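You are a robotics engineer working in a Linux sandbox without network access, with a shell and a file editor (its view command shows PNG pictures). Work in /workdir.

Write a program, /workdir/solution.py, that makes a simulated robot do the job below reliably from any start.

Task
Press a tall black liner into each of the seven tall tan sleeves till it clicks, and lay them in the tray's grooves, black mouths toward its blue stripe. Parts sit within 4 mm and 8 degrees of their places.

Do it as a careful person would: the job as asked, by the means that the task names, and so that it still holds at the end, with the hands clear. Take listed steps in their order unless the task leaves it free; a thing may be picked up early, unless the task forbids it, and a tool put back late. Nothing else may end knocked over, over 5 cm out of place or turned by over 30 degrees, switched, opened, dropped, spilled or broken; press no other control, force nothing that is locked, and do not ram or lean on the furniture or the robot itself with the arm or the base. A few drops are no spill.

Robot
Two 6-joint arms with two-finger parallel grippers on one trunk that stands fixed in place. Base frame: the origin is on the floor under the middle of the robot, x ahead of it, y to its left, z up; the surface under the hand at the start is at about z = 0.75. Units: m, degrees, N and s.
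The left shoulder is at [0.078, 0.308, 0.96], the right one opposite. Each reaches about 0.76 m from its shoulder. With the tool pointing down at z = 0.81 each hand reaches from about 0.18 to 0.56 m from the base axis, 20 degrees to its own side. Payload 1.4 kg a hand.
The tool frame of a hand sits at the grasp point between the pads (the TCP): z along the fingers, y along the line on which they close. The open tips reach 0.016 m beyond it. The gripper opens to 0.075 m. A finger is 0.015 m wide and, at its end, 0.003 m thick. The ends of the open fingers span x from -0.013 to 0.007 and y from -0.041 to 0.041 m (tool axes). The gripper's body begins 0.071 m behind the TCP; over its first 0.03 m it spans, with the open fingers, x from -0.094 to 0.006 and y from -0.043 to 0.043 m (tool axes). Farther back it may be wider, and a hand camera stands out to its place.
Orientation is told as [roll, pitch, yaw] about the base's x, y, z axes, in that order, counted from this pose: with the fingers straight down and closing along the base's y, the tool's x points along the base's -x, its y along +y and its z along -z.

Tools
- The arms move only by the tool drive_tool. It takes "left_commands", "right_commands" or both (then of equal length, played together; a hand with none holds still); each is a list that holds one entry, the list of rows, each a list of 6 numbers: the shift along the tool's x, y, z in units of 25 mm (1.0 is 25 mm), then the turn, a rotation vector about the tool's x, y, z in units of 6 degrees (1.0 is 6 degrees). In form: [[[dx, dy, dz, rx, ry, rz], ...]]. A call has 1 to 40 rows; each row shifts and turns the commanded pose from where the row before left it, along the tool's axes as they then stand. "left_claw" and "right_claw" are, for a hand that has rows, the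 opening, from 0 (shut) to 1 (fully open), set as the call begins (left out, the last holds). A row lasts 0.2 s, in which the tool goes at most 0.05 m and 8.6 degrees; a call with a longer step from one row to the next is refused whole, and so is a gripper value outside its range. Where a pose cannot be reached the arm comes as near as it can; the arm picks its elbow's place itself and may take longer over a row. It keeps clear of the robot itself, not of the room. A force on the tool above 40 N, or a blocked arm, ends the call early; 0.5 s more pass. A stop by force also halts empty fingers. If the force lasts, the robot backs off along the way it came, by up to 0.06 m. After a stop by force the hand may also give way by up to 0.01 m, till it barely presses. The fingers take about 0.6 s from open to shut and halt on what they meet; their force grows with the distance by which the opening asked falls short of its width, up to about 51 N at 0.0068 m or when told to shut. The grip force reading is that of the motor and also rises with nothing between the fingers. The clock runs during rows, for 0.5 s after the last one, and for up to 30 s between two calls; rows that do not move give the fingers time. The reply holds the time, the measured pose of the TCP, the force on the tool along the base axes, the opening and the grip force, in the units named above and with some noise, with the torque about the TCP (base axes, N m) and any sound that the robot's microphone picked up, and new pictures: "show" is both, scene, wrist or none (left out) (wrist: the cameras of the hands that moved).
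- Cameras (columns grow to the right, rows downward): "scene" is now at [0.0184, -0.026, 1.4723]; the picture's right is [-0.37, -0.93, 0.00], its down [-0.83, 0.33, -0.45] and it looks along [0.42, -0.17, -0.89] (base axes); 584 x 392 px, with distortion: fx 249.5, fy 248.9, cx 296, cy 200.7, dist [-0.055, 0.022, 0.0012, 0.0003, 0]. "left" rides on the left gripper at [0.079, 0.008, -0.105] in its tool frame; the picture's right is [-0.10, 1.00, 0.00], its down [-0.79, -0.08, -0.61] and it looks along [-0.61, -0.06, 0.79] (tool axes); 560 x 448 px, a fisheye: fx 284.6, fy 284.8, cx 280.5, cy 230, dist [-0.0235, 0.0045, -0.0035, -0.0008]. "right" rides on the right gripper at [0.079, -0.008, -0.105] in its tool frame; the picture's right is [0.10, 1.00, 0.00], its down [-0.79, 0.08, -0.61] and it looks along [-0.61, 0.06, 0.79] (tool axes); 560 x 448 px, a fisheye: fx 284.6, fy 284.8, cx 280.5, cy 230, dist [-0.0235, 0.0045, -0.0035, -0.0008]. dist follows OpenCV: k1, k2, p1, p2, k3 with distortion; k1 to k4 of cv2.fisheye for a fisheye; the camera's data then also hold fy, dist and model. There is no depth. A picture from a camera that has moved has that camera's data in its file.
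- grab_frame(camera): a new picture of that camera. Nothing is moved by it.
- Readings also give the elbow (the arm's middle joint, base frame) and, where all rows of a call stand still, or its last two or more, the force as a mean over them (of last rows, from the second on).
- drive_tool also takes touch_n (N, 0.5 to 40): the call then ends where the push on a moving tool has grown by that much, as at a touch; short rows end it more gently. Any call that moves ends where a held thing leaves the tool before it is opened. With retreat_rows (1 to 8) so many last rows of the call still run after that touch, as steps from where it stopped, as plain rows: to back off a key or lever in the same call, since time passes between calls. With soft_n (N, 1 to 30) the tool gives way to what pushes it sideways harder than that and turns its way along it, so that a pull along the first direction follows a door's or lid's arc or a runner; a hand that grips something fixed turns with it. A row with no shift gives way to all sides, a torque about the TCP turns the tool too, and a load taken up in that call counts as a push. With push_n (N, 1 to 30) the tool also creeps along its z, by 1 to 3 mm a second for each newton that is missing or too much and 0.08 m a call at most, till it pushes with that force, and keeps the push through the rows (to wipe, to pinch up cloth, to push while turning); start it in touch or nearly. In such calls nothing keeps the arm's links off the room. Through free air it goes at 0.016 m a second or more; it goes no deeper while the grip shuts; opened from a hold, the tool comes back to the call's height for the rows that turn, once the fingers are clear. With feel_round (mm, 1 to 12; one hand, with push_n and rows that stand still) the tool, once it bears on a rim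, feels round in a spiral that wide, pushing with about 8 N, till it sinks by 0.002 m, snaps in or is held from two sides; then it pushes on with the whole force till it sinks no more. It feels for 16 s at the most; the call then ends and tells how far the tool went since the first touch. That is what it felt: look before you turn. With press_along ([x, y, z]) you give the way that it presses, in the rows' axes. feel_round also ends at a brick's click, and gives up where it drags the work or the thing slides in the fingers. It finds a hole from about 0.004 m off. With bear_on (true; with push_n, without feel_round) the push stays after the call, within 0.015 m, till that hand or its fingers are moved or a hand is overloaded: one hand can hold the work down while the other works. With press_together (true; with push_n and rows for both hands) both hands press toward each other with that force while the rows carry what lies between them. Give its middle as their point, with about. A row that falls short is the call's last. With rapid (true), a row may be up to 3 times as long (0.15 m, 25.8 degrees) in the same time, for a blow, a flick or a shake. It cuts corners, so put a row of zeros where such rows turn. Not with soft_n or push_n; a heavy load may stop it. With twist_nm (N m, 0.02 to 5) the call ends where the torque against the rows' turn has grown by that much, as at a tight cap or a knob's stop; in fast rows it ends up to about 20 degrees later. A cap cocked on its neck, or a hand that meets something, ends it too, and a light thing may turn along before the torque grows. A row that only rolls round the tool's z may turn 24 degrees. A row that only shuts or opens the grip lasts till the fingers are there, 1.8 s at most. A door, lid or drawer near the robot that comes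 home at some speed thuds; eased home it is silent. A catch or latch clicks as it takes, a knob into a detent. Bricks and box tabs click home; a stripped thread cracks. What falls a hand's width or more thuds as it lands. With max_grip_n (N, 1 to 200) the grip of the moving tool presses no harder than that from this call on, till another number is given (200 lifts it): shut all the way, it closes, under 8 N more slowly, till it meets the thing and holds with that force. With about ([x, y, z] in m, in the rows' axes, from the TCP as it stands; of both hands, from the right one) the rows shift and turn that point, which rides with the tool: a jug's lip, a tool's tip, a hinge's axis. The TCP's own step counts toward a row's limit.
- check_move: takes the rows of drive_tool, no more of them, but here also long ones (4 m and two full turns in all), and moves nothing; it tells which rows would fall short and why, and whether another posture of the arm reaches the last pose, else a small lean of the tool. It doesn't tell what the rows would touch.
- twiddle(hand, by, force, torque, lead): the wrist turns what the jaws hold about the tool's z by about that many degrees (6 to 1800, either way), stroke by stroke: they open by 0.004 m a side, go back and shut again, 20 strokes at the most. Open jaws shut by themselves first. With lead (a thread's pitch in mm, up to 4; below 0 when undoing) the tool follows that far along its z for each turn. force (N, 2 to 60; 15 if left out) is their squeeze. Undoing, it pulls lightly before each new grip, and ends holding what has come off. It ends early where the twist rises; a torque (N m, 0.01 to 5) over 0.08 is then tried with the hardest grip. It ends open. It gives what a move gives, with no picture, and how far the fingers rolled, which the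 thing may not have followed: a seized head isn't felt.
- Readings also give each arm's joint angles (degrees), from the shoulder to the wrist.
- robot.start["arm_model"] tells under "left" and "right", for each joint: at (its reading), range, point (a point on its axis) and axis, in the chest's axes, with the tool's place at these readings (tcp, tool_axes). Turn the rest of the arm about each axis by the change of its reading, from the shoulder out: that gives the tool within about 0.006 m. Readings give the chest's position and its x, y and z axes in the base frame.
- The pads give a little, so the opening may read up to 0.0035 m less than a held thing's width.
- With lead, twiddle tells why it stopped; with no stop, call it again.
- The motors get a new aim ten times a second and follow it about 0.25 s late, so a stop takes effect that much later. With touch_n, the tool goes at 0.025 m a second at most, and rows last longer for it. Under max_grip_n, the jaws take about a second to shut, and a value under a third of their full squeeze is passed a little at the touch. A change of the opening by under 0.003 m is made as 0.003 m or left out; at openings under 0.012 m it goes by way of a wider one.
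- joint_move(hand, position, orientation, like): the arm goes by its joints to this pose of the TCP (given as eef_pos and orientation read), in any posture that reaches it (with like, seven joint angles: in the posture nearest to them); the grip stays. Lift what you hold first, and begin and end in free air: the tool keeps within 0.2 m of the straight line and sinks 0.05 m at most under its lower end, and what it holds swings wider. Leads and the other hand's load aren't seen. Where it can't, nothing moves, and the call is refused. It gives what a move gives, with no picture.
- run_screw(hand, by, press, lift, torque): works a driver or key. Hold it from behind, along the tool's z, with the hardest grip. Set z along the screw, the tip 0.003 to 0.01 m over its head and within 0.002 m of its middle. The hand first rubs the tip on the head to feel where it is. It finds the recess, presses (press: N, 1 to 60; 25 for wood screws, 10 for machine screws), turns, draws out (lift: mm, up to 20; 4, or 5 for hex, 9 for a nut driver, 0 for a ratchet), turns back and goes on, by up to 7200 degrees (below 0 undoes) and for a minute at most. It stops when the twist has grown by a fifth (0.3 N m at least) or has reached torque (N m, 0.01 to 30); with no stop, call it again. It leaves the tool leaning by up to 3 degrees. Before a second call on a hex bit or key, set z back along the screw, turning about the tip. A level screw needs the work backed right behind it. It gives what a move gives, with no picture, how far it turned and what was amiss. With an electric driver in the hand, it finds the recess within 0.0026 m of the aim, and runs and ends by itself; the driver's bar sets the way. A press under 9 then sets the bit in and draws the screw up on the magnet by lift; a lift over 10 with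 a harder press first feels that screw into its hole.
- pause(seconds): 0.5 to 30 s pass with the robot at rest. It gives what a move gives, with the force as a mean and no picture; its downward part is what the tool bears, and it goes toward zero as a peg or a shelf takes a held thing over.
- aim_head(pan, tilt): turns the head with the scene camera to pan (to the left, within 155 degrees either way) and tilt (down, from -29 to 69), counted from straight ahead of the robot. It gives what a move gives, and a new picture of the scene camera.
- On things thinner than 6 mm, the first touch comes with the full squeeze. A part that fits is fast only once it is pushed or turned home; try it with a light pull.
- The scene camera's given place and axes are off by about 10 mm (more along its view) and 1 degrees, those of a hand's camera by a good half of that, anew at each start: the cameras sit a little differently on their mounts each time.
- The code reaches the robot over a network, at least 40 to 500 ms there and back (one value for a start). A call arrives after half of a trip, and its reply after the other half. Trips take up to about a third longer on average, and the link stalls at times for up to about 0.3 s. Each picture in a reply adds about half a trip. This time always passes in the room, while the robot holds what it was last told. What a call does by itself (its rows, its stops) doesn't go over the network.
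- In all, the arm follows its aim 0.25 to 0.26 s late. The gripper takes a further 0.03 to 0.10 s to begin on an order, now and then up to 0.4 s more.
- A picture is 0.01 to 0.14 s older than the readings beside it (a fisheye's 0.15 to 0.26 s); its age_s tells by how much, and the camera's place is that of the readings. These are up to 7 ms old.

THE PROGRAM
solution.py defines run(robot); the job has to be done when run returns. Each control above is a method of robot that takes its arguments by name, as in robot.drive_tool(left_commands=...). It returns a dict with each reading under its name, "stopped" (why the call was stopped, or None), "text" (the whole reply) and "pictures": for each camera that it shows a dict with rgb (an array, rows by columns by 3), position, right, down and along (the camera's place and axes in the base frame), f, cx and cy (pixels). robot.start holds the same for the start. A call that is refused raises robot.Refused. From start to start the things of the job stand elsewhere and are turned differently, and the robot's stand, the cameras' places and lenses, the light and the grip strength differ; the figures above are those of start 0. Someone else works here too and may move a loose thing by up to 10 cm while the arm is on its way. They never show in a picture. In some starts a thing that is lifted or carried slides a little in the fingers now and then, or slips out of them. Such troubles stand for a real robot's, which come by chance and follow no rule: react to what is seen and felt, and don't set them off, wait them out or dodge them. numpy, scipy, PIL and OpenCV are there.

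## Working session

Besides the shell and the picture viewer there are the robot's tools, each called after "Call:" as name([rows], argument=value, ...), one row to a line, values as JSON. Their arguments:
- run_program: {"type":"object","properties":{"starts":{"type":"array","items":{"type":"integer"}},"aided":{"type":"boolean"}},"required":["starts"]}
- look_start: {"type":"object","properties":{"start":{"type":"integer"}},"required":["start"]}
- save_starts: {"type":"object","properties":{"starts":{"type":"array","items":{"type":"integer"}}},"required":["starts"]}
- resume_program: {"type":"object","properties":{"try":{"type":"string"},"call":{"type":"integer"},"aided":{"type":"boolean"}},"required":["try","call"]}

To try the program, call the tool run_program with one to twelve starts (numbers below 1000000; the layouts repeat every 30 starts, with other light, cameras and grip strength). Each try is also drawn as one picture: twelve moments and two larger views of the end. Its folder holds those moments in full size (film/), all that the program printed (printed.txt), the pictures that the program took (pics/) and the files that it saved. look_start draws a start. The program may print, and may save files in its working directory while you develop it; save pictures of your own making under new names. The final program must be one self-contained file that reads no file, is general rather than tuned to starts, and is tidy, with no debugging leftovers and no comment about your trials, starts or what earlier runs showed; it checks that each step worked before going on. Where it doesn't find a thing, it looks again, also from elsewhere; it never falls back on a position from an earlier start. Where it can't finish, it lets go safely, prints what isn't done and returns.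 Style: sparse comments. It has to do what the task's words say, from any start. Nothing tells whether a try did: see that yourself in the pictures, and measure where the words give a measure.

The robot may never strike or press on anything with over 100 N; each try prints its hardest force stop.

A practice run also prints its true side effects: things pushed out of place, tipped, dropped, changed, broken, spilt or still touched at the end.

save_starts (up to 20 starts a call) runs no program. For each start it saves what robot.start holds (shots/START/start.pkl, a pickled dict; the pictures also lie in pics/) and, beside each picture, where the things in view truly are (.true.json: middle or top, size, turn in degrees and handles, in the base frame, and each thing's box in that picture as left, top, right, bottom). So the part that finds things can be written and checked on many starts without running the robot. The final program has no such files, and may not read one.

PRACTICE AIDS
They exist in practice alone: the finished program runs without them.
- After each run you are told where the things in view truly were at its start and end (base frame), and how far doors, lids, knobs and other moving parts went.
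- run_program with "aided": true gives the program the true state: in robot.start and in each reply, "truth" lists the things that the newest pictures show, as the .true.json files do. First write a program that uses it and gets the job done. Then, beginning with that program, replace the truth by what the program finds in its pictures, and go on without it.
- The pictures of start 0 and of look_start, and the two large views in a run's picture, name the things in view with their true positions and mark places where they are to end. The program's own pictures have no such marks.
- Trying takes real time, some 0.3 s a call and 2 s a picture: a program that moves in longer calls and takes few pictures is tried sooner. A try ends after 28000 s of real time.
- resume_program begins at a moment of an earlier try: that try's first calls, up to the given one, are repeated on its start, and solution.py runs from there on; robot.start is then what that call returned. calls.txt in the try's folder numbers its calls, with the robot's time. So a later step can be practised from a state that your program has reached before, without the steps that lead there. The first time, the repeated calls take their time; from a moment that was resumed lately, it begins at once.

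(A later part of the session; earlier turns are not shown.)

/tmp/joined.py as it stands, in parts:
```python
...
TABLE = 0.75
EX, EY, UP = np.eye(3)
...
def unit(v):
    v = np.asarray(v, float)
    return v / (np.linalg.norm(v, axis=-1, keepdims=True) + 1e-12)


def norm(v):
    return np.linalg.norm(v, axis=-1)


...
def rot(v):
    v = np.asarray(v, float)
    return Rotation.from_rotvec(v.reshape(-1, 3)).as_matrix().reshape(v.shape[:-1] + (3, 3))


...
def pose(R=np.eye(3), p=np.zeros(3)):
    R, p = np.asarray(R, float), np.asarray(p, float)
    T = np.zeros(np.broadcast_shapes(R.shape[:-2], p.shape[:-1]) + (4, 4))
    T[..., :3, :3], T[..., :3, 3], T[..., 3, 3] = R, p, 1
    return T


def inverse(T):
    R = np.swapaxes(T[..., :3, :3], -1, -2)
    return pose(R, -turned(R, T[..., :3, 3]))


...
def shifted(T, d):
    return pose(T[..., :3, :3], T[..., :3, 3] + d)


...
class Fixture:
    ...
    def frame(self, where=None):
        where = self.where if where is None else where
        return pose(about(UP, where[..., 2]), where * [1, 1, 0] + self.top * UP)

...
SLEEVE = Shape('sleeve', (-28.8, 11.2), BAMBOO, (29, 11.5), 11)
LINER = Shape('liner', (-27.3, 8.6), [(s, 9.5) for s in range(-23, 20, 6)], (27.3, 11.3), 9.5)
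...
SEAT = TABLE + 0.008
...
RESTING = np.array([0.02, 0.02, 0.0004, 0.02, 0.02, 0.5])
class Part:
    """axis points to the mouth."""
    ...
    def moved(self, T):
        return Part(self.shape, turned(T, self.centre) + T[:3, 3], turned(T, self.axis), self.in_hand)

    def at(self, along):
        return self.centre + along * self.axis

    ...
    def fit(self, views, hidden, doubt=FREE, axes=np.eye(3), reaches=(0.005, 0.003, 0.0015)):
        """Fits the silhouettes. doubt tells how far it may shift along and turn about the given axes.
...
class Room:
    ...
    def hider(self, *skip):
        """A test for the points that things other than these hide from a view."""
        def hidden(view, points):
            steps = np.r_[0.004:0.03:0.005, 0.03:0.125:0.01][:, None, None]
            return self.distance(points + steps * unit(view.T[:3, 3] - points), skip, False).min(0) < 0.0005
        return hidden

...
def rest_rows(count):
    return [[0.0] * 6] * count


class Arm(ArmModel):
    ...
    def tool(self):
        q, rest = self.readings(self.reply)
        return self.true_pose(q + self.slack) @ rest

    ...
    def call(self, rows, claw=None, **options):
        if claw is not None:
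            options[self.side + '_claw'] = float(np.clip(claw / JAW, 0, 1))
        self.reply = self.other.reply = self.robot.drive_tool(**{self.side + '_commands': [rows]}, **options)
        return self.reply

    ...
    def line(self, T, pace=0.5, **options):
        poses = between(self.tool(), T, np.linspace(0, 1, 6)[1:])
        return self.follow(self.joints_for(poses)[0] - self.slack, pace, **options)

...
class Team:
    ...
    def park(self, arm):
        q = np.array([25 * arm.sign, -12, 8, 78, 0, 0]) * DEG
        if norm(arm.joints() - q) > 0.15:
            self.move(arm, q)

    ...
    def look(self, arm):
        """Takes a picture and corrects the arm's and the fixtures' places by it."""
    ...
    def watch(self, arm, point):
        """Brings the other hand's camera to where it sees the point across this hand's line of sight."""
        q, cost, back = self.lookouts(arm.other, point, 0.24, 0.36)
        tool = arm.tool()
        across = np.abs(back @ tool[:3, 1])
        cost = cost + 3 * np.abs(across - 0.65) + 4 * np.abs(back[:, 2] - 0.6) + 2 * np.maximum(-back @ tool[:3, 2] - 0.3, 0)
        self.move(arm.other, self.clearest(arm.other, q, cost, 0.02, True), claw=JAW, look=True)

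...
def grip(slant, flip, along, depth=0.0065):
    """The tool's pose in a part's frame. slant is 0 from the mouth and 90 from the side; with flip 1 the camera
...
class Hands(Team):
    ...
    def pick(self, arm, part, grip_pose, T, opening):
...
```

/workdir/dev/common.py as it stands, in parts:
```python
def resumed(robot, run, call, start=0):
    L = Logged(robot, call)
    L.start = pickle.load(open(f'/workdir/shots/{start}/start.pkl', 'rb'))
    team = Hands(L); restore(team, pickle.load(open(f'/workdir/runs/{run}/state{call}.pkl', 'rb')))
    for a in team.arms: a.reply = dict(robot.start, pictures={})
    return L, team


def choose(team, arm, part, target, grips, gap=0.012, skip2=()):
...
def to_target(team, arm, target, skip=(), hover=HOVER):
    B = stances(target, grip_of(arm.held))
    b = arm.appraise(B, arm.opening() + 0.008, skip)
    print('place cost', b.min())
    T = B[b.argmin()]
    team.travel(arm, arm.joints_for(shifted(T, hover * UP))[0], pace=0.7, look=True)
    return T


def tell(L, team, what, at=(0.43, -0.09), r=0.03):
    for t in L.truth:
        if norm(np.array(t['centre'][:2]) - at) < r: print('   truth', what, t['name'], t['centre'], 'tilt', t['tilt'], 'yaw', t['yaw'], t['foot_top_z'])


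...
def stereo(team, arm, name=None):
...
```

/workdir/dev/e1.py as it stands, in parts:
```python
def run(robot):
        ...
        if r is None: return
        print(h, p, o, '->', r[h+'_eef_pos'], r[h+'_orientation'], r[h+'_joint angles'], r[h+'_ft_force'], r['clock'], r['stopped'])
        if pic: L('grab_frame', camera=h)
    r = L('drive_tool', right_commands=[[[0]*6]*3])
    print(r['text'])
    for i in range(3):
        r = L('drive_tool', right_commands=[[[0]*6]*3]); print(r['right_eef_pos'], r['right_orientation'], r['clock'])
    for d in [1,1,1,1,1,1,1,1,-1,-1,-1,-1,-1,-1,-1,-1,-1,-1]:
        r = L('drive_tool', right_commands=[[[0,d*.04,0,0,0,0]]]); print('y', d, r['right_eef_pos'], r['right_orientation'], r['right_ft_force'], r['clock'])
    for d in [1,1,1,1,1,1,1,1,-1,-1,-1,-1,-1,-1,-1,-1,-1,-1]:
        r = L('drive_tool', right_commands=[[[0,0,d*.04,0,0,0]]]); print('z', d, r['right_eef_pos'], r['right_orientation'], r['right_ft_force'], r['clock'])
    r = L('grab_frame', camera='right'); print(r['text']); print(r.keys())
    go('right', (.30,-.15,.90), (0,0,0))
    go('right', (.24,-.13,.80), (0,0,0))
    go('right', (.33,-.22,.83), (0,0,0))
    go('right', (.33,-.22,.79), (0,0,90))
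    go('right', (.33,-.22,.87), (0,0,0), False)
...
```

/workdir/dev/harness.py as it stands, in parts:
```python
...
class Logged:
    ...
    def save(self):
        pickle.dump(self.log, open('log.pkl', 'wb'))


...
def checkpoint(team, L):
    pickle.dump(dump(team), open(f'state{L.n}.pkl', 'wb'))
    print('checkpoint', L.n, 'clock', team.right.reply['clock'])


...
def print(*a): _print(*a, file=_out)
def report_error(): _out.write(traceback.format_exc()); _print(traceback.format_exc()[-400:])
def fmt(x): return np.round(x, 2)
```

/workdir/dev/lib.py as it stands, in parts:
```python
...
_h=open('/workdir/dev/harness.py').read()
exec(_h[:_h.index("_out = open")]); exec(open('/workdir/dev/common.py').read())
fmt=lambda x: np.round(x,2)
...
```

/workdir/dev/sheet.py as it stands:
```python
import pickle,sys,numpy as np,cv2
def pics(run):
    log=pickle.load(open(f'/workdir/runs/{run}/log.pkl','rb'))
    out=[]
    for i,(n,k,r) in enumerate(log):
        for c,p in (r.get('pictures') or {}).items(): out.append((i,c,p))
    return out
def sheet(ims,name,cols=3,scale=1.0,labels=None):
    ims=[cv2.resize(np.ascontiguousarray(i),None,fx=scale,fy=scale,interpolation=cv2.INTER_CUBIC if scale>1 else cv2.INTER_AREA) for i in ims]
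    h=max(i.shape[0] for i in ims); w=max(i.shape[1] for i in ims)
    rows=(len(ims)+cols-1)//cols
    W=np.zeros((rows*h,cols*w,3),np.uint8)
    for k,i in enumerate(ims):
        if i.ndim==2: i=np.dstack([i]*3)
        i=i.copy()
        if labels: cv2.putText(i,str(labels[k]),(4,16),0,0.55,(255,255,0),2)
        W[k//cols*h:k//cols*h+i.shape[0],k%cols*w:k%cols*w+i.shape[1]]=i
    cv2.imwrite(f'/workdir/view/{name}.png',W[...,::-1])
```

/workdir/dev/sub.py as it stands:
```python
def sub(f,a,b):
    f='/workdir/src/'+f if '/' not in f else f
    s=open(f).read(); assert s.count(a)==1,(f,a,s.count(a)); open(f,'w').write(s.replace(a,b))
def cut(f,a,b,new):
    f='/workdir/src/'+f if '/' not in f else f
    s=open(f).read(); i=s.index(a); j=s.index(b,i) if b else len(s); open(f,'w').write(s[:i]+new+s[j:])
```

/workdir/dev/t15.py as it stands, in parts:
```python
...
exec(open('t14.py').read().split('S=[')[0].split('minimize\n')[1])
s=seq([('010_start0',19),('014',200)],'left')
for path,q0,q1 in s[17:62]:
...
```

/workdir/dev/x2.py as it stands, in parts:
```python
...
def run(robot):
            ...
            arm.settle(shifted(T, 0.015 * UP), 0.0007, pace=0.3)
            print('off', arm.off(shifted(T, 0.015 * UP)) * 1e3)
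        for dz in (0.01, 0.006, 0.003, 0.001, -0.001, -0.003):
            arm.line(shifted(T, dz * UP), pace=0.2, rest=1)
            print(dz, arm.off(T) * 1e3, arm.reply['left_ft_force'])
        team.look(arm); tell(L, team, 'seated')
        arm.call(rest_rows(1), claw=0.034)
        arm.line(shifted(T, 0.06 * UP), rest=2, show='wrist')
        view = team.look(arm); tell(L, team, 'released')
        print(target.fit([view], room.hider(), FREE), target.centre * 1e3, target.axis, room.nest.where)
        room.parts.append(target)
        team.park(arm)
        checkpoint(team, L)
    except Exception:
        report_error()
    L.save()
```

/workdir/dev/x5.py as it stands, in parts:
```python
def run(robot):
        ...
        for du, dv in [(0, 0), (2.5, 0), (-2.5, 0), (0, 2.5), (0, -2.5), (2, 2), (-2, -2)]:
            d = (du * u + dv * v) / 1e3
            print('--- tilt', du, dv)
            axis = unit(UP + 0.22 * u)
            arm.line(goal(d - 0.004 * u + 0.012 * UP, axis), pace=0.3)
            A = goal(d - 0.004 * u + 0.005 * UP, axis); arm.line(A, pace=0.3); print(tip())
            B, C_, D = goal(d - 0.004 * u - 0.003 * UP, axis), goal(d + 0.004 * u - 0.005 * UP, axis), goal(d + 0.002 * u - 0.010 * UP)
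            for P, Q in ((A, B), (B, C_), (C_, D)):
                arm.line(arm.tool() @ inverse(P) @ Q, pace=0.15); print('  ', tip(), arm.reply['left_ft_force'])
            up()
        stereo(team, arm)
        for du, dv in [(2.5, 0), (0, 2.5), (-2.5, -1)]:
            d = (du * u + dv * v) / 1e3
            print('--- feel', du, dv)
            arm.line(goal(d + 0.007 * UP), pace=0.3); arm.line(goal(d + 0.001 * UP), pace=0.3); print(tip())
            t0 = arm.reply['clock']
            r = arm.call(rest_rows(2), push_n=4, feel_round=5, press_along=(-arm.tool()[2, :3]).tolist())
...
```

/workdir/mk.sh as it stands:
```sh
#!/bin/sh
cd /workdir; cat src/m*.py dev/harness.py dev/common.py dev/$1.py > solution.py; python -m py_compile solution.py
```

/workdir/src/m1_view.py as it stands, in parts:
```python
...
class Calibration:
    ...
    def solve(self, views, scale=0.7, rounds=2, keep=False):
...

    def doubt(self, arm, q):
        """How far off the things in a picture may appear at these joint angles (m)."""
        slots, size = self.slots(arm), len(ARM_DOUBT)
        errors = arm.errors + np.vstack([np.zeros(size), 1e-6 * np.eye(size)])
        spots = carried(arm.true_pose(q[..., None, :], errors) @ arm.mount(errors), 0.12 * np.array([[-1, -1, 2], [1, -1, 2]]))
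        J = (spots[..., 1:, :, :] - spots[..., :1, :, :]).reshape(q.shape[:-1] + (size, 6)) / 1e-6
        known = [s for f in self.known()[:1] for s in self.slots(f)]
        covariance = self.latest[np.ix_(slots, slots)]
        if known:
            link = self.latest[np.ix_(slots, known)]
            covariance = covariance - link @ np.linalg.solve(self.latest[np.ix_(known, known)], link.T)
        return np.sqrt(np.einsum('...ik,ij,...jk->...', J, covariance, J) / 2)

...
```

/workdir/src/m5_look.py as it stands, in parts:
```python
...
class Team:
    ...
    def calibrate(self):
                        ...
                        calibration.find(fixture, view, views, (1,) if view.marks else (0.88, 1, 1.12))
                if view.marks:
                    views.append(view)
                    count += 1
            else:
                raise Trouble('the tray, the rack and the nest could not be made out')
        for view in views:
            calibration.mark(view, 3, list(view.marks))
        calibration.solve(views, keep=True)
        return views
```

View /workdir/view/a.png

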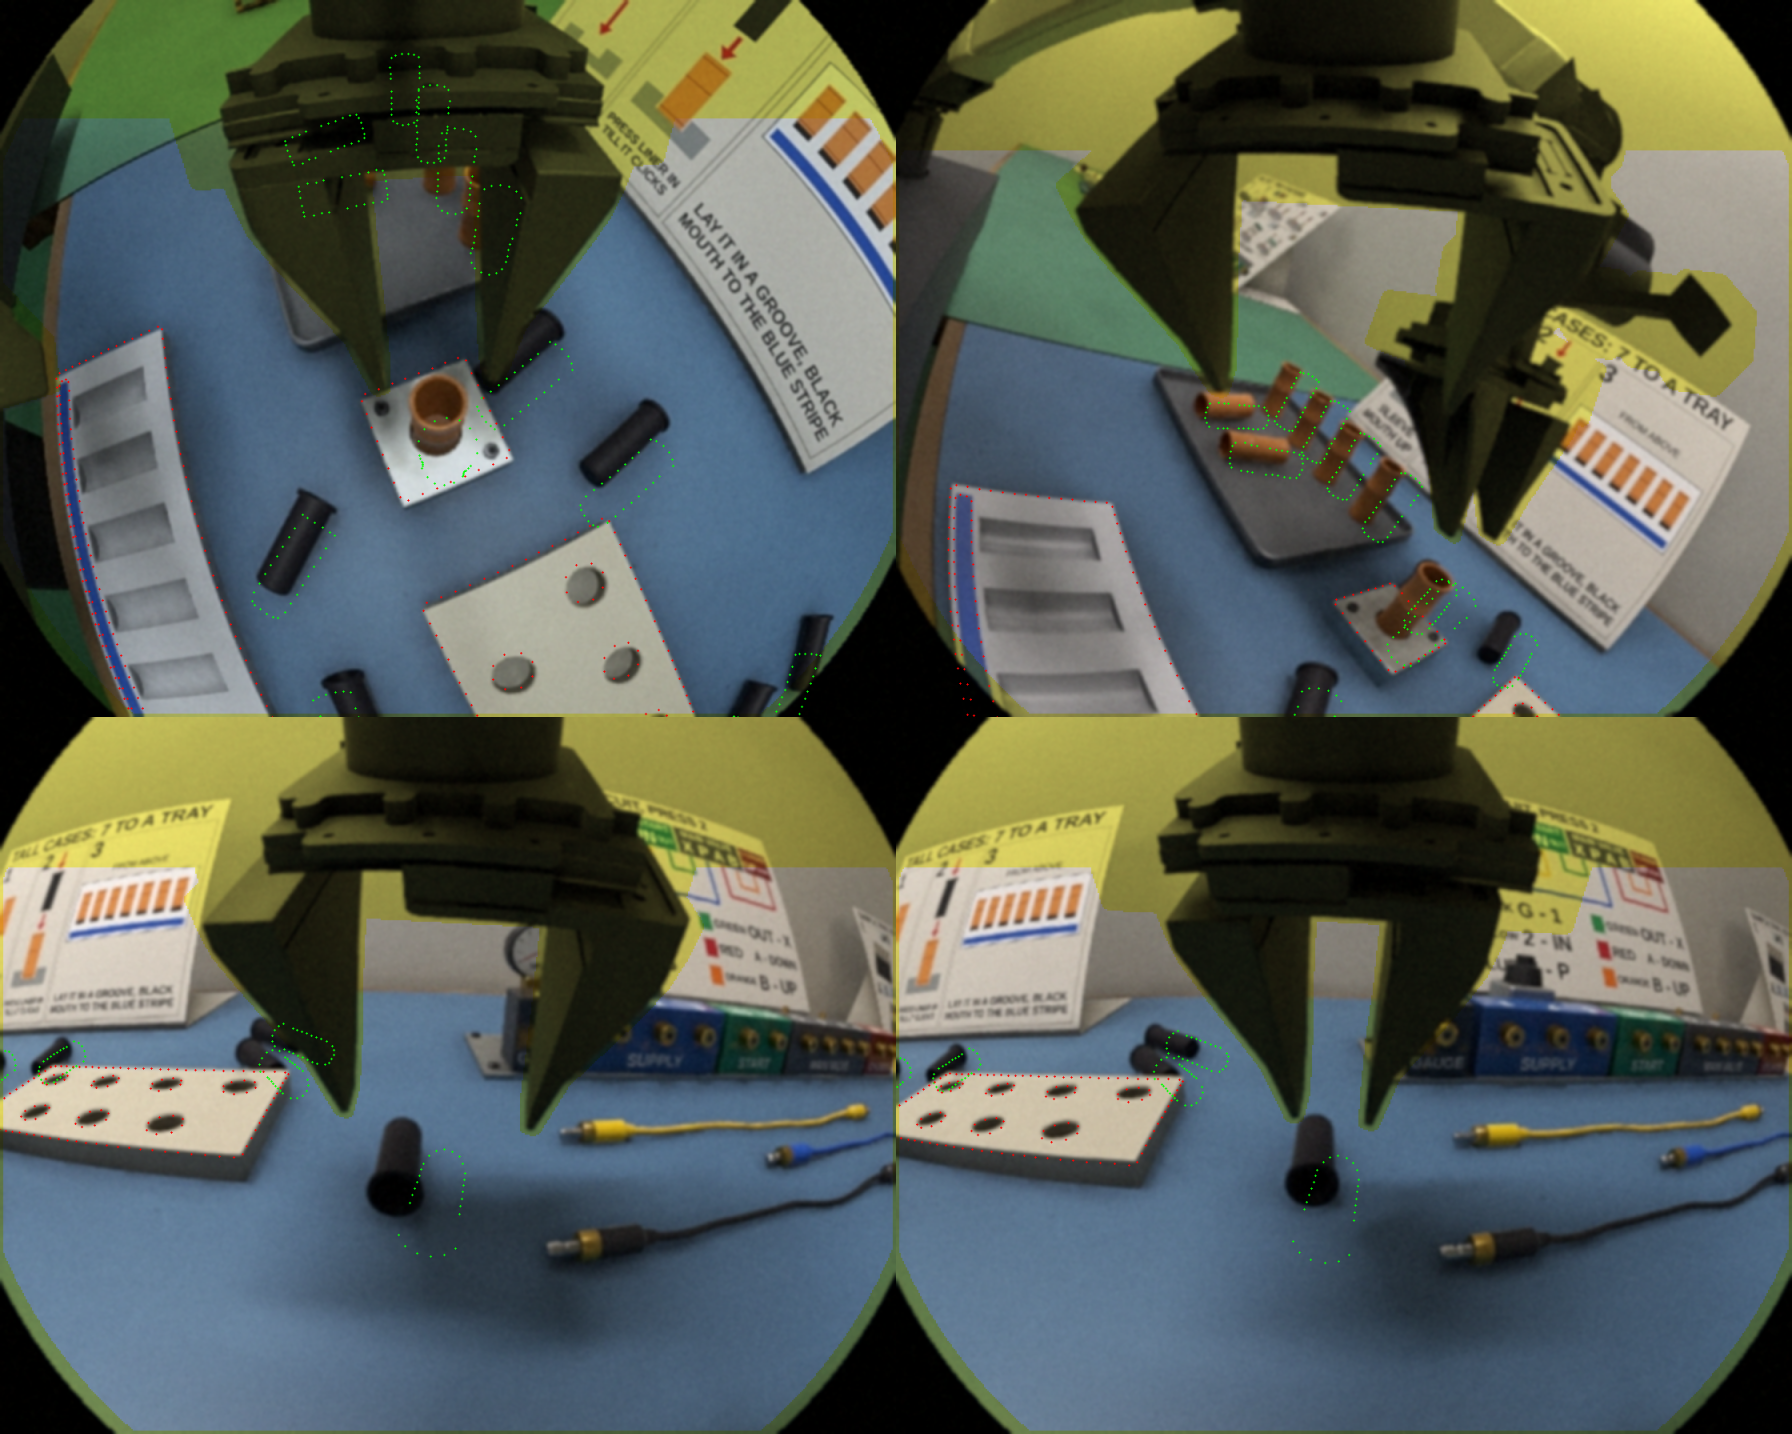

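```bash
cd /workdir/dev; python - <<'E'
from sub import *
sub('m1_view.py','''    def doubt(self, arm, q):''','''    def pin(self):
        """Ties the frame to the fixtures as they now lie, so that it doesn't drift away from the parts."""
        slots = np.concatenate([self.slots(f) for f in self.fixtures])
        information = np.linalg.inv(self.covariance)
        information[slots, slots] += np.tile([0.0001, 0.0001, 0.001], len(self.fixtures)) ** -2
        self.covariance = np.linalg.inv(information)
        self.latest = self.covariance.copy()

    def doubt(self, arm, q):''')
sub('m5_look.py',"""        calibration.solve(views, keep=True)
""","""        calibration.solve(views, keep=True)
        calibration.pin()
""")
E
cat ../lay.py | head -30; cat t10.py | head -60
```

```text
import json,pickle,numpy as np
import sys
for s in range(40):
    th=[]
    for c in ['scene','right','left']:
        for t in json.load(open(f'shots/{s}/pics/000_{c}.true.json'))['things']:
            if not any(u['name']==t['name'] and u['centre']==t['centre'] for u in th): th.append(t)
    d=pickle.load(open(f'shots/{s}/start.pkl','rb'))
    sc=d['pictures']['scene']
    print('==',s,'cam',sc['position'],sc['rgb'].shape,sc['f'],'head' if 'head pan, tilt' in d else '', 'R',d['right_eef_pos'],'L',d['left_eef_pos'], d['pictures']['right']['rgb'].shape,d['pictures']['right']['f'],d['pictures']['right']['model'])
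    for n in sorted(set(t['name'] for t in th)):
        print('  ',n,' '.join('(%.3f %.3f %.3f y%d t%d)'%(*t['centre'],t['yaw'],t['tilt']) for t in th if t['name']==n))
from t3 import *
import sys
def run(name,gamma,shrink,nest_h):
    st,out=replies(name)
    arms={s:ArmModel(st,s) for s in ('right','left')}; fx=fixtures(); C=Calibration(list(arms.values()),fx)
    cal=pickle.load(open('cal30.pkl','rb'))
    for s in arms: arms[s].errors=cal['errors'][s].copy()
    for f,w in zip(fx,cal['where']):
        C.restart(f,w); f.points=f.points-shrink*f.outward
    fx[2].top=TABLE+nest_h
    views=[]
    for k,((c,r),sl) in enumerate(zip(out,cal['slack'])):
        v=View(arms[c],r); v.slack=sl.copy(); v.place()
        if k%10==0: C.find_fingers(v)
        v.red=cv2.GaussianBlur(200*(r['pictures'][c]['rgb'][...,0].astype(np.float32)/200)**gamma,(0,0),.7)
        views.append(v)
    for it in range(2):
        for v in views: C.mark(v,3,fx)
        C.solve(views)
    print(gamma,shrink,nest_h)
    for f in fx:
        A=[];b=[]
        for v in views:
            at,n=f.across(v); seen,found,pix=v.edges(v.red,at,n,3,5)
            P=carried(f.frame(),f.points); o=turned(f.frame(),f.outward)
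            r=dot(pix-at,n); found&=np.abs(r)<1.2
            J=[dot(v.pixels(P+1e-3*d)-at,n) for d in (EX,EY,UP,UP*(f.points[:,:1]/.1),o*f.outline[:,None],o*~f.outline[:,None])]+[np.ones(len(P))]
            A.append(np.array(J).T[found]); b.append(r[found])
        A=np.vstack(A);b=np.concatenate(b)
        print(np.linalg.lstsq(A,b,rcond=None)[0],round(b.std(),3),len(b))
    w=fx[1].where; conv=lambda p: about(UP,w[2]+np.pi/2)@(np.array(p)-[.44,-.275,0])+[w[0],w[1],0]
    nohide=lambda v,p:np.zeros(len(p),bool); dz=[]
    for t in truth(30):
        sh=SLEEVE if 'sleeve' in t['name'] else LINER if 'black liner' in t['name'] else None
        if not sh: continue
        c=conv(t['centre'])
        vs=sorted([v for v in views if v.sees(c+grid([-.03,.03],[-.03,.03],[0,.03])).all()],key=lambda v:norm(v.T[:3,3]-c))[:10]
        best=None
        for ax in ([UP] if t['tilt']<5 else heading(np.arange(0,360,40)*DEG)):
            p=Part(sh,c,ax); q=p.fit(vs,nohide)
            if best is None or q[1]>best[0][1]: best=q,p
        best[1].fit(vs,nohide); dz.append((best[1].centre-c)*1e3)
    print(np.array(dz).T); print(np.std([v.slack for v in views],0)/DEG)
    for s in arms: print(s,arms[s].errors*np.r_[[1e3]*3,[1/DEG]*9,[1e3]*3,[1/DEG]*7])
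run('005_start30',1,0,.02)
run('005_start30',2.2,0,.02)
run('005_start30',2.2,0.0003,.018)
```

```bash
cd /workdir/dev; cat > x6.py <<'E'


def run(robot):
    L, team = resumed(robot, '010_start0', 19)
    try:
        room, arm = team.room, team.left
        team.calibration.pin()
        for p in room.parts:
            if p.axis[2] < -.9: p.axis = -p.axis
        part = min((p for p in room.parts if p.shape is SLEEVE), key=lambda p: norm(p.centre[:2] - [.43, 0.01]))
        target = Part(SLEEVE, np.r_[room.nest.where[:2], SEAT + 0.029], UP)
        grips = np.array([grip(a, f, 0.008) for a in (0, 15) for f in (-1,)])
        g, T, opening, cost = choose(team, arm, part, target, grips)
        team.pick(arm, part, g, T, opening)
        T = to_target(team, arm, target, hover=0.025)
        view = team.look(arm)
        top = room.nest.frame()[:3, 3]
        def goal(d, axis=UP):
            part = arm.held.moved(arm.tool())
            R = rot(np.cross(part.axis, axis))
            return pose(R, top + d - R @ part.at(-part.shape.half)) @ arm.tool()
        def tip():
            return (arm.held.moved(arm.tool()).at(-arm.held.shape.half) - top) * 1e3
        u = -unit(arm.tool()[:3, 2] * [1, 1, 0])
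        axis = unit(UP + 0.22 * u)
        arm.line(goal(- 0.004 * u + 0.012 * UP, axis), pace=0.3)
        A = goal(- 0.004 * u + 0.005 * UP, axis); arm.line(A, pace=0.3); print(tip())
        B, C_, D = goal(- 0.004 * u - 0.004 * UP, axis), goal(0.006 * u - 0.007 * UP, axis), goal(0.002 * u - 0.012 * UP)
        for P, Q in ((A, B), (B, C_), (C_, D)):
            arm.line(arm.tool() @ inverse(P) @ Q, pace=0.15); print('  ', tip(), arm.reply['left_ft_force'])
        arm.call(rest_rows(1), claw=0.034); arm.held = None
        arm.line(shifted(arm.tool(), 0.06 * UP), rest=2, show='wrist')
        sleeve = Part(SLEEVE, top + 0.019 * UP, UP)
        views = [team.look(arm)]; tell(L, team, 'released')
        print(sleeve.fit(views, room.hider(), RESTING), (sleeve.centre - top) * 1e3, sleeve.axis)
        room.parts.append(sleeve)
        team.park(arm)
        checkpoint(team, L)
        arm = team.right
        target = Part(LINER, sleeve.at(0.029 + 0.005), UP)
        grips = np.array([grip(a, f, 0.009) for f in (1, -1) for a in (45, 50, 55, 60)])
        [choose(team, arm, p, target, grips, skip2=(sleeve,)) for p in room.parts if p.shape is LINER]
        grips = np.array([grip(a, 1, 0.009) for a in (55,)])
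        plans = [(choose(team, arm, p, target, grips, skip2=(sleeve,)), p) for p in room.parts if p.shape is LINER]
        (g, T, opening, cost), part = min(plans, key=lambda x: x[0][3])
        print(part.centre, part.axis)
        team.pick(arm, part, g, T, opening)
        T = to_target(team, arm, target, skip=(sleeve,), hover=0.04)
        team.watch(arm, sleeve.at(0.03))
        stereo(team, arm, 'h')
        checkpoint(team, L)
        for p in room.parts: print('  ', p.shape.name, p.centre * 1e3, p.axis)
    except Exception:
        report_error()
    L.save()
E
cd ..; ./mk.sh x6
```

```text
(no output)
```

Call:
resume_program(try="010_start0", call=19, aided=true)

```text
start 0: the program ran to its end; ended at 158 s after 32 calls; force stops 0; side effects: tall liner is still touched; picture: runs/017_start0/film.png
truly, at the start (base frame, m): striped grooved tray middle [0.238, -0.129, 0.756], turned -91.0 degrees; tall tan sleeve middle [0.503, 0.184, 0.783], turned -89.0 degrees; tall tan sleeve middle [0.507, 0.13, 0.783], turned -89.0 degrees; tall tan sleeve middle [0.503, 0.076, 0.783], turned -89.0 degrees; tall tan sleeve middle [0.507, 0.022, 0.783], turned -89.0 degrees; tall tan sleeve middle [0.429, 0.022, 0.783], turned -89.0 degrees; tall tan sleeve middle [0.431, 0.165, 0.766], turned -80.0 degrees; tall tan sleeve middle [0.432, 0.101, 0.766], turned -95.0 degrees; tall black liner middle [0.491, -0.065, 0.76], turned -79.0 degrees; tall black liner middle [0.34, -0.117, 0.761], turned -140.0 degrees; tall black liner middle [0.523, -0.35, 0.76], turned -53.0 degrees; tall black liner middle [0.59, -0.346, 0.761], turned -127.0 degrees; tall black liner middle [0.333, -0.219, 0.761], turned -95.0 degrees; tall black liner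 middle [0.522, -0.139, 0.761], turned -167.0 degrees; tall black liner middle [0.395, -0.449, 0.761], turned -4.0 degrees; liner rack middle [0.44, -0.275, 0.758], turned -90.0 degrees
truly, at the end (base frame, m): striped grooved tray middle [0.238, -0.129, 0.756], turned -91.0 degrees; tall tan sleeve middle [0.503, 0.184, 0.783], turned -89.0 degrees; tall tan sleeve middle [0.507, 0.13, 0.783], turned -89.0 degrees; tall tan sleeve middle [0.503, 0.076, 0.783], turned -89.0 degrees; tall tan sleeve middle [0.507, 0.022, 0.783], turned -89.0 degrees; tall tan sleeve middle [0.356, -0.021, 0.779], turned -148.0 degrees; tall tan sleeve middle [0.432, 0.166, 0.766], turned -80.0 degrees; tall tan sleeve middle [0.432, 0.101, 0.766], turned -95.0 degrees; tall black liner middle [0.491, -0.065, 0.76], turned -79.0 degrees; tall black liner middle [0.34, -0.117, 0.761], turned -140.0 degrees; tall black liner middle [0.523, -0.35, 0.76], turned -53.0 degrees; tall black liner middle [0.59, -0.346, 0.761], turned -127.0 degrees; tall black liner middle [0.333, -0.219, 0.761], turned -95.0 degrees; tall black liner middle [0.522, -0.139, 0.761], turned -167.0 degrees; tall black liner middle [0.427, -0.092, 0.856], turned 142.0 degrees; liner rack middle [0.44, -0.275, 0.758], turned -90.0 degrees
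```

```bash
cd /workdir; d=$(ls -d runs/* | tail -1); cat $d/out.txt; cd dev; python - <<E
import cv2,numpy as np
from sheet import sheet
sheet([cv2.imread(f'/workdir/$d/{n}.png')[...,::-1] for n in ('h_left','h_right')],'a',2,1.3)
E
```

```text
plan [0.06 0.01] [inf inf]
pre (np.float64(1.0), np.float64(0.9285714285714286)) [-0.65 -0.52  0.01] [ 0.02 -0.03 -0.01  0.02  0.    0.03] 1
at [ -1.63   1.49 -21.77]
at [ 1.26 -0.93 -3.53]
at [ 0.77  0.08 -1.26] [0.0, 1.5, -0.3]
closed 0.0228 25.0 [ 0.61  0.22 -2.26]
held [ 1.91 -0.48 26.26] [ 0.  0. -1.]
in hand (np.float64(0.7142857142857143), np.float64(0.9)) [ 3.84 -0.13 26.03] [ 0.02  0.01 -1.  ] 0.0228
place cost inf
[-79.33  77.03 -11.9 ]
   [-80.24  77.11 -13.29] [2.1, -1.0, 5.2]
   [-76.93  73.17 -11.42] [6.1, -5.2, 3.7]
   [-80.29  76.1  -15.39] [-2.9, 3.1, 5.1]
(np.float64(0.5), np.float64(0.07142857142857142)) [-1.45 -2.31 19.  ] [-0. -0.  1.]
checkpoint 37 clock 120.0
plan [inf inf inf inf inf inf inf inf] [0.01 0.01 0.02 0.09 0.   0.   0.   0.  ]
plan [inf inf inf inf inf inf inf inf] [0.01 0.01 0.02 0.09 0.   0.   0.   0.  ]
plan [inf inf inf inf inf inf inf inf] [0.01 0.01 0.02 0.09 0.   0.   0.   0.  ]
plan [0.49 0.48 0.48 0.49  inf  inf  inf  inf] [0.01 0.01 0.02 0.09 0.   0.   0.   0.  ]
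plan [inf inf inf inf inf inf inf inf] [0.01 0.01 0.02 0.09 0.   0.   0.   0.  ]
plan [inf inf inf inf inf inf inf inf] [0.01 0.01 0.02 0.09 0.   0.   0.   0.  ]
plan [inf inf inf inf inf inf inf inf] [0.01 0.01 0.02 0.09 0.   0.   0.   0.  ]
plan [inf] [0.02]
plan [inf] [0.02]
plan [inf] [0.02]
plan [0.48] [0.02]
plan [inf] [0.02]
plan [inf] [0.02]
plan [inf] [0.02]
[ 0.39 -0.46  0.76] [-0.98  0.17  0.14]
pre (np.float64(1.0), np.float64(0.6428571428571429)) [-1.59 -1.85 -0.04] [-0.06  0.01  0.01  0.02  0.02  0.05] 1
at [  0.19   1.01 -19.9 ]
at [ 1.17 -0.76 -3.97]
at [-0.31 -0.02 -0.9 ] [0.9, 0.2, 0.0]
closed 0.0184 24.5 [-0.51 -0.4  -1.01]
held [-6.9  -0.53 19.1 ] [ 0.82  0.   -0.57]
in hand (np.float64(0.4230769230769231), np.float64(1.0)) [-8.16 -0.04 18.7 ] [ 0.86  0.   -0.5 ] 0.0184
place cost 0.07954022997326707
stereo [0.64 0.69] held [-9.05  0.94 19.03] [ 87.37   7.24 -48.11] was [-8.16 -0.04 18.7 ] [ 86.34   0.13 -50.46] tip [-2.86 -0.95 61.24]
checkpoint 51 clock 157.4
   sleeve [511.     9.73 783.4 ] [ 0.01 -0.01  1.  ]
   sleeve [508.57  63.59 784.07] [ 0.01 -0.    1.  ]
   sleeve [513.2  117.19 784.14] [ 0.01 -0.    1.  ]
   liner [ 341.65 -124.46  760.11] [ 0.78  0.62 -0.08]
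   liner [ 522.08 -150.94  760.77] [ 0.98  0.19 -0.04]
   liner [492.63 -76.83 759.93] [0.96 0.29 0.  ]
   sleeve [510.84 171.25 783.42] [ 0.01 -0.    1.  ]
   sleeve [438.97 154.62 766.66] [-0.99 -0.14  0.  ]
   sleeve [438.27  90.57 766.2 ] [-0.99  0.12  0.02]
   liner [ 331.68 -225.67  761.16] [0.11 0.99 0.01]
   liner [ 518.27 -361.21  759.94] [ 0.86  0.5  -0.1 ]
   liner [ 585.6  -359.45  759.11] [0.6  0.8  0.06]
   sleeve [ 429.96 -102.25  787.  ] [-0. -0.  1.]
```

View /workdir/view/a.png

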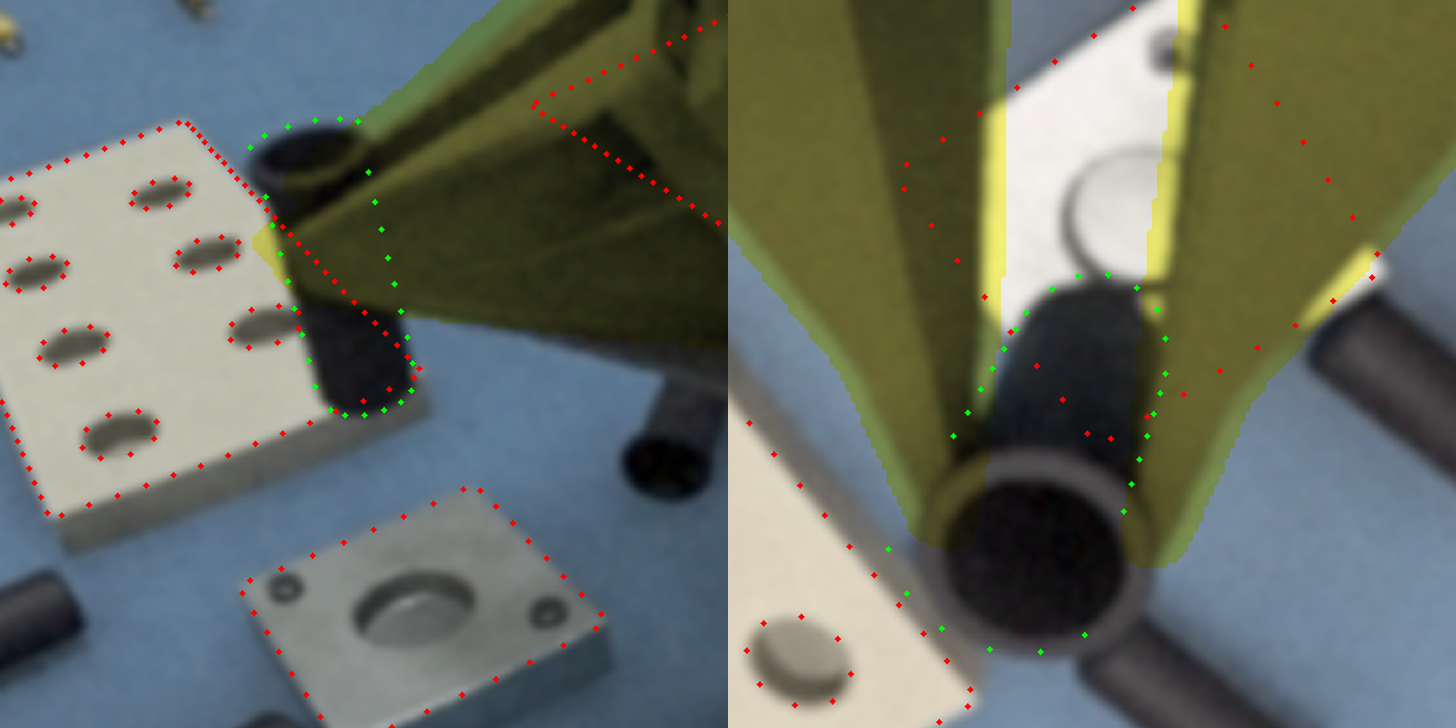

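```bash
cd /workdir/dev; python - <<'E'
from sub import *
sub('/workdir/dev/x6.py',"for a in (0, 15) for f in (-1,)","for a in (30,) for f in (-1, 1)")
sub('/workdir/dev/x6.py',"""        grips = np.array([grip(a, f, 0.009) for f in (1, -1) for a in (45, 50, 55, 60)])
        [choose(team, arm, p, target, grips, skip2=(sleeve,)) for p in room.parts if p.shape is LINER]
""","""        for p in room.parts:
            if p.shape is LINER: p.axis = unit(unit(p.axis * [1, 1, 0]) + 0.036 * UP); p.centre[2] = TABLE + 0.0105
""")
sub('/workdir/dev/x6.py',"        for p in room.parts: print('  ', p.shape.name, p.centre * 1e3, p.axis)\n","")
sub('/workdir/dev/common.py',"    T = B[b.argmin()]\n","    assert np.isfinite(b.min())\n    T = B[b.argmin()]\n")
E
cd ..; ./mk.sh x6
```

```text
(no output)
```

Call:
resume_program(try="010_start0", call=19, aided=true)

```text
start 0: the program ran to its end; ended at 152 s after 29 calls; force stops 0; side effects: tall liner is still touched; picture: runs/018_start0/film.png
truly, at the start (base frame, m): striped grooved tray middle [0.238, -0.129, 0.756], turned -91.0 degrees; tall tan sleeve middle [0.503, 0.184, 0.783], turned -89.0 degrees; tall tan sleeve middle [0.507, 0.13, 0.783], turned -89.0 degrees; tall tan sleeve middle [0.503, 0.076, 0.783], turned -89.0 degrees; tall tan sleeve middle [0.507, 0.022, 0.783], turned -89.0 degrees; tall tan sleeve middle [0.429, 0.022, 0.783], turned -89.0 degrees; tall tan sleeve middle [0.431, 0.165, 0.766], turned -80.0 degrees; tall tan sleeve middle [0.432, 0.101, 0.766], turned -95.0 degrees; tall black liner middle [0.491, -0.065, 0.76], turned -79.0 degrees; tall black liner middle [0.34, -0.117, 0.761], turned -140.0 degrees; tall black liner middle [0.523, -0.35, 0.76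], turned -53.0 degrees; tall black liner middle [0.59, -0.346, 0.761], turned -127.0 degrees; tall black liner middle [0.333, -0.219, 0.761], turned -95.0 degrees; tall black liner middle [0.522, -0.139, 0.761], turned -167.0 degrees; tall black liner middle [0.395, -0.449, 0.761], turned -4.0 degrees; liner rack middle [0.44, -0.275, 0.758], turned -90.0 degrees
truly, at the end (base frame, m): striped grooved tray middle [0.238, -0.129, 0.756], turned -91.0 degrees; tall tan sleeve middle [0.503, 0.184, 0.783], turned -89.0 degrees; tall tan sleeve middle [0.507, 0.13, 0.783], turned -89.0 degrees; tall tan sleeve middle [0.503, 0.076, 0.783], turned -89.0 degrees; tall tan sleeve middle [0.507, 0.022, 0.783], turned -89.0 degrees; tall tan sleeve middle [0.43, -0.09, 0.787], turned -75.0 degrees; tall tan sleeve middle [0.431, 0.165, 0.766], turned -80.0 degrees; tall tan sleeve middle [0.432, 0.101, 0.766], turned -95.0 degrees; tall black liner middle [0.491, -0.065, 0.76], turned -79.0 degrees; tall black liner middle [0.34, -0.117, 0.761], turned -140.0 degrees; tall black liner middle [0.523, -0.35, 0.76], turned -53.0 degrees; tall black liner middle [0.59, -0.346, 0.761], turned -127.0 degrees; tall black liner middle [0.333, -0.219, 0.761], turned -95.0 degrees; tall black liner middle [0.522, -0.139, 0.761], turned -167.0 degrees; tall black liner middle [0.428, -0.091, 0.856], turned 142.0 degrees; liner rack middle [0.44, -0.275, 0.758], turned -90.0 degrees
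```

```bash
cd /workdir; d=$(ls -d runs/* | tail -1); cat $d/out.txt; cd dev; python - <<E
import cv2,numpy as np
from sheet import sheet
sheet([cv2.imread(f'/workdir/$d/{n}.png')[...,::-1] for n in ('h_left','h_right')],'a',2,1.3)
E
```

```text
plan [0.   0.04] [0.02 0.26]
pre (np.float64(1.0), np.float64(1.0)) [-0.82  2.16 -0.13] [-0.12 -0.01 -0.01  0.08 -0.04 -0.06] 3
at [  0.35  -0.18 -19.67]
at [ 0.29  1.73 -5.75]
at [-1.3   0.72 -0.43] [0.1, -1.0, -0.1]
closed 0.023 25.0 [-1.57  0.27  0.05]
held [ 7.76 -1.44 21.58] [-0.5   0.   -0.86]
in hand (np.float64(0.7142857142857143), np.float64(0.95)) [ 6.5   0.06 22.83] [-0.51 -0.   -0.86] 0.023
place cost 0.020840853348558626
[ 4.31 -4.31  8.36]
   [ 3.64 -3.47  1.08] [-2.1, 2.0, 5.3]
   [ 2.93 -1.94  1.16] [1.1, -1.9, 0.3]
   [-0.21 -0.15 -8.31] [-3.7, 3.7, 1.0]
   truth released tall tan sleeve [0.43, -0.09, 0.787] tilt 0 yaw -75.0 [0.758, 0.816]
(np.float64(0.7142857142857143), np.float64(0.95)) [ 0.68 -0.73 19.01] [ 0. -0.  1.]
checkpoint 37 clock 118.1
plan [inf] [0.03]
plan [inf] [0.03]
plan [inf] [0.03]
plan [0.79] [0.03]
plan [inf] [0.03]
plan [inf] [0.03]
plan [inf] [0.03]
[ 0.39 -0.46  0.76] [-0.98  0.17  0.04]
pre (np.float64(1.0), np.float64(0.9642857142857143)) [ 0.95 -1.43 -0.03] [-0.04  0.01  0.02  0.01  0.05  0.02] 1
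at [  2.54  -0.55 -19.46]
at [-0.55  0.31 -4.96]
at [-0.04 -0.05 -0.19] [0.3, -0.3, 1.5]
closed 0.0184 23.8 [-0.34 -0.56  0.41]
held [-7.73 -0.62 17.94] [ 0.82  0.   -0.58]
in hand (np.float64(0.4583333333333333), np.float64(1.0)) [-8.73  0.03 17.4 ] [ 0.82  0.   -0.57] 0.0184
place cost 0.028159275920553943
stereo [0.61 0.93] held [-8.23  0.2  16.8 ] [ 82.19  -1.05 -56.95] was [-8.73  0.03 17.4 ] [ 82.13   0.22 -57.05] tip [-1.69 -2.19 60.99]
checkpoint 48 clock 152.0
```

View /workdir/view/a.png

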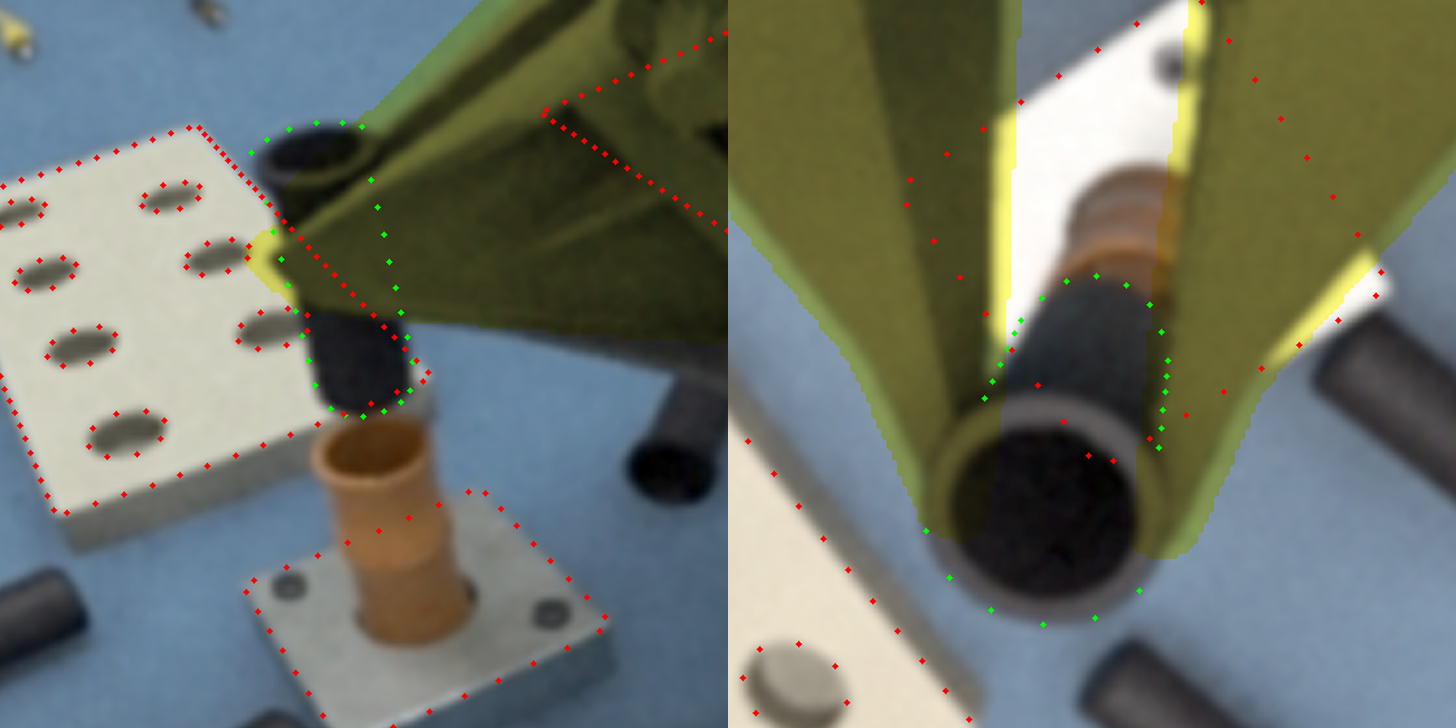

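```bash
cd /workdir/dev; cat > x7.py <<'E'


def run(robot):
    L, team = resumed(robot, '018_start0', 48)
    try:
        room, arm = team.room, team.right
        sleeve = room.parts[-1]
        top = sleeve.at(0.029)
        def goal(d, axis=UP):
            part = arm.held.moved(arm.tool())
            R = rot(np.cross(part.axis, axis))
            return pose(R, top + d - R @ part.at(-part.shape.half)) @ arm.tool()
        u = -unit(arm.tool()[:3, 2] * [1, 1, 0]); v = np.cross(UP, u)
        def tip():
            return np.array([u, v, UP]) @ (arm.held.moved(arm.tool()).at(-arm.held.shape.half) - top) * 1e3
        def up():
            arm.line(shifted(arm.tool(), 0.028 * UP), pace=0.3)
            arm.line(goal(0.016 * UP), pace=0.3)
        def refit():
            views = [team.look(arm), team.look(arm.other)]
            r = sleeve.fit(views, room.hider(sleeve), RESTING)
            print('sleeve', fmt(r), (sleeve.centre - room.nest.frame()[:3, 3]) * 1e3); top[:] = sleeve.at(0.029)
        for du, dv in [(0, 0), (1.5, 0), (-1.5, 0), (0, 1.5), (0, -1.5), (3, 0), (0, 3)]:
            d = (du * u + dv * v) / 1e3
            print('--- straight', du, dv)
            arm.line(goal(d + 0.012 * UP), pace=0.3); arm.line(goal(d + 0.007 * UP), pace=0.3); arm.line(goal(d + 0.003 * UP), pace=0.3)
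            print(tip()); refit(); print(tip())
            for k in range(3):
                arm.line(shifted(arm.tool(), -0.005 * UP), pace=0.15); print('  ', tip(), arm.reply['right_ft_force'])
            team.look(arm.other); tell(L, team, '')
            up()
    except Exception:
        report_error()
    L.save()
E
cd ..; ./mk.sh x7
```

```text
(no output)
```

Call:
resume_program(try="018_start0", call=48, aided=true)

```text
start 0: the program ran to its end; ended at 244 s after 77 calls; force stops 0; side effects: tall liner is still touched; picture: runs/019_start0/film.png
truly, at the start (base frame, m): striped grooved tray middle [0.238, -0.129, 0.756], turned -91.0 degrees; tall tan sleeve middle [0.503, 0.184, 0.783], turned -89.0 degrees; tall tan sleeve middle [0.507, 0.13, 0.783], turned -89.0 degrees; tall tan sleeve middle [0.503, 0.076, 0.783], turned -89.0 degrees; tall tan sleeve middle [0.507, 0.022, 0.783], turned -89.0 degrees; tall tan sleeve middle [0.429, 0.022, 0.783], turned -89.0 degrees; tall tan sleeve middle [0.431, 0.165, 0.766], turned -80.0 degrees; tall tan sleeve middle [0.432, 0.101, 0.766], turned -95.0 degrees; tall black liner middle [0.491, -0.065, 0.76], turned -79.0 degrees; tall black liner middle [0.34, -0.117, 0.761], turned -140.0 degrees; tall black liner middle [0.523, -0.35, 0.76], turned -53.0 degrees; tall black liner middle [0.59, -0.346, 0.761], turned -127.0 degrees; tall black liner middle [0.333, -0.219, 0.761], turned -95.0 degrees; tall black liner middle [0.522, -0.139, 0.761], turned -167.0 degrees; tall black liner middle [0.395, -0.449, 0.761], turned -4.0 degrees; liner rack middle [0.44, -0.275, 0.758], turned -90.0 degrees
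truly, at the end (base frame, m): striped grooved tray middle [0.238, -0.129, 0.756], turned -91.0 degrees; tall tan sleeve middle [0.503, 0.184, 0.783], turned -89.0 degrees; tall tan sleeve middle [0.507, 0.13, 0.783], turned -89.0 degrees; tall tan sleeve middle [0.503, 0.076, 0.783], turned -89.0 degrees; tall tan sleeve middle [0.507, 0.022, 0.783], turned -89.0 degrees; tall tan sleeve middle [0.43, -0.09, 0.787], turned -68.0 degrees; tall tan sleeve middle [0.431, 0.165, 0.766], turned -80.0 degrees; tall tan sleeve middle [0.432, 0.101, 0.766], turned -95.0 degrees; tall black liner middle [0.491, -0.065, 0.76], turned -79.0 degrees; tall black liner middle [0.34, -0.117, 0.761], turned -140.0 degrees; tall black liner middle [0.523, -0.35, 0.76], turned -53.0 degrees; tall black liner middle [0.59, -0.346, 0.761], turned -127.0 degrees; tall black liner middle [0.333, -0.219, 0.761], turned -95.0 degrees; tall black liner middle [0.522, -0.139, 0.761], turned -167.0 degrees; tall black liner middle [0.428, -0.09, 0.858], turned 142.0 degrees; liner rack middle [0.44, -0.275, 0.758], turned -90.0 degrees
```

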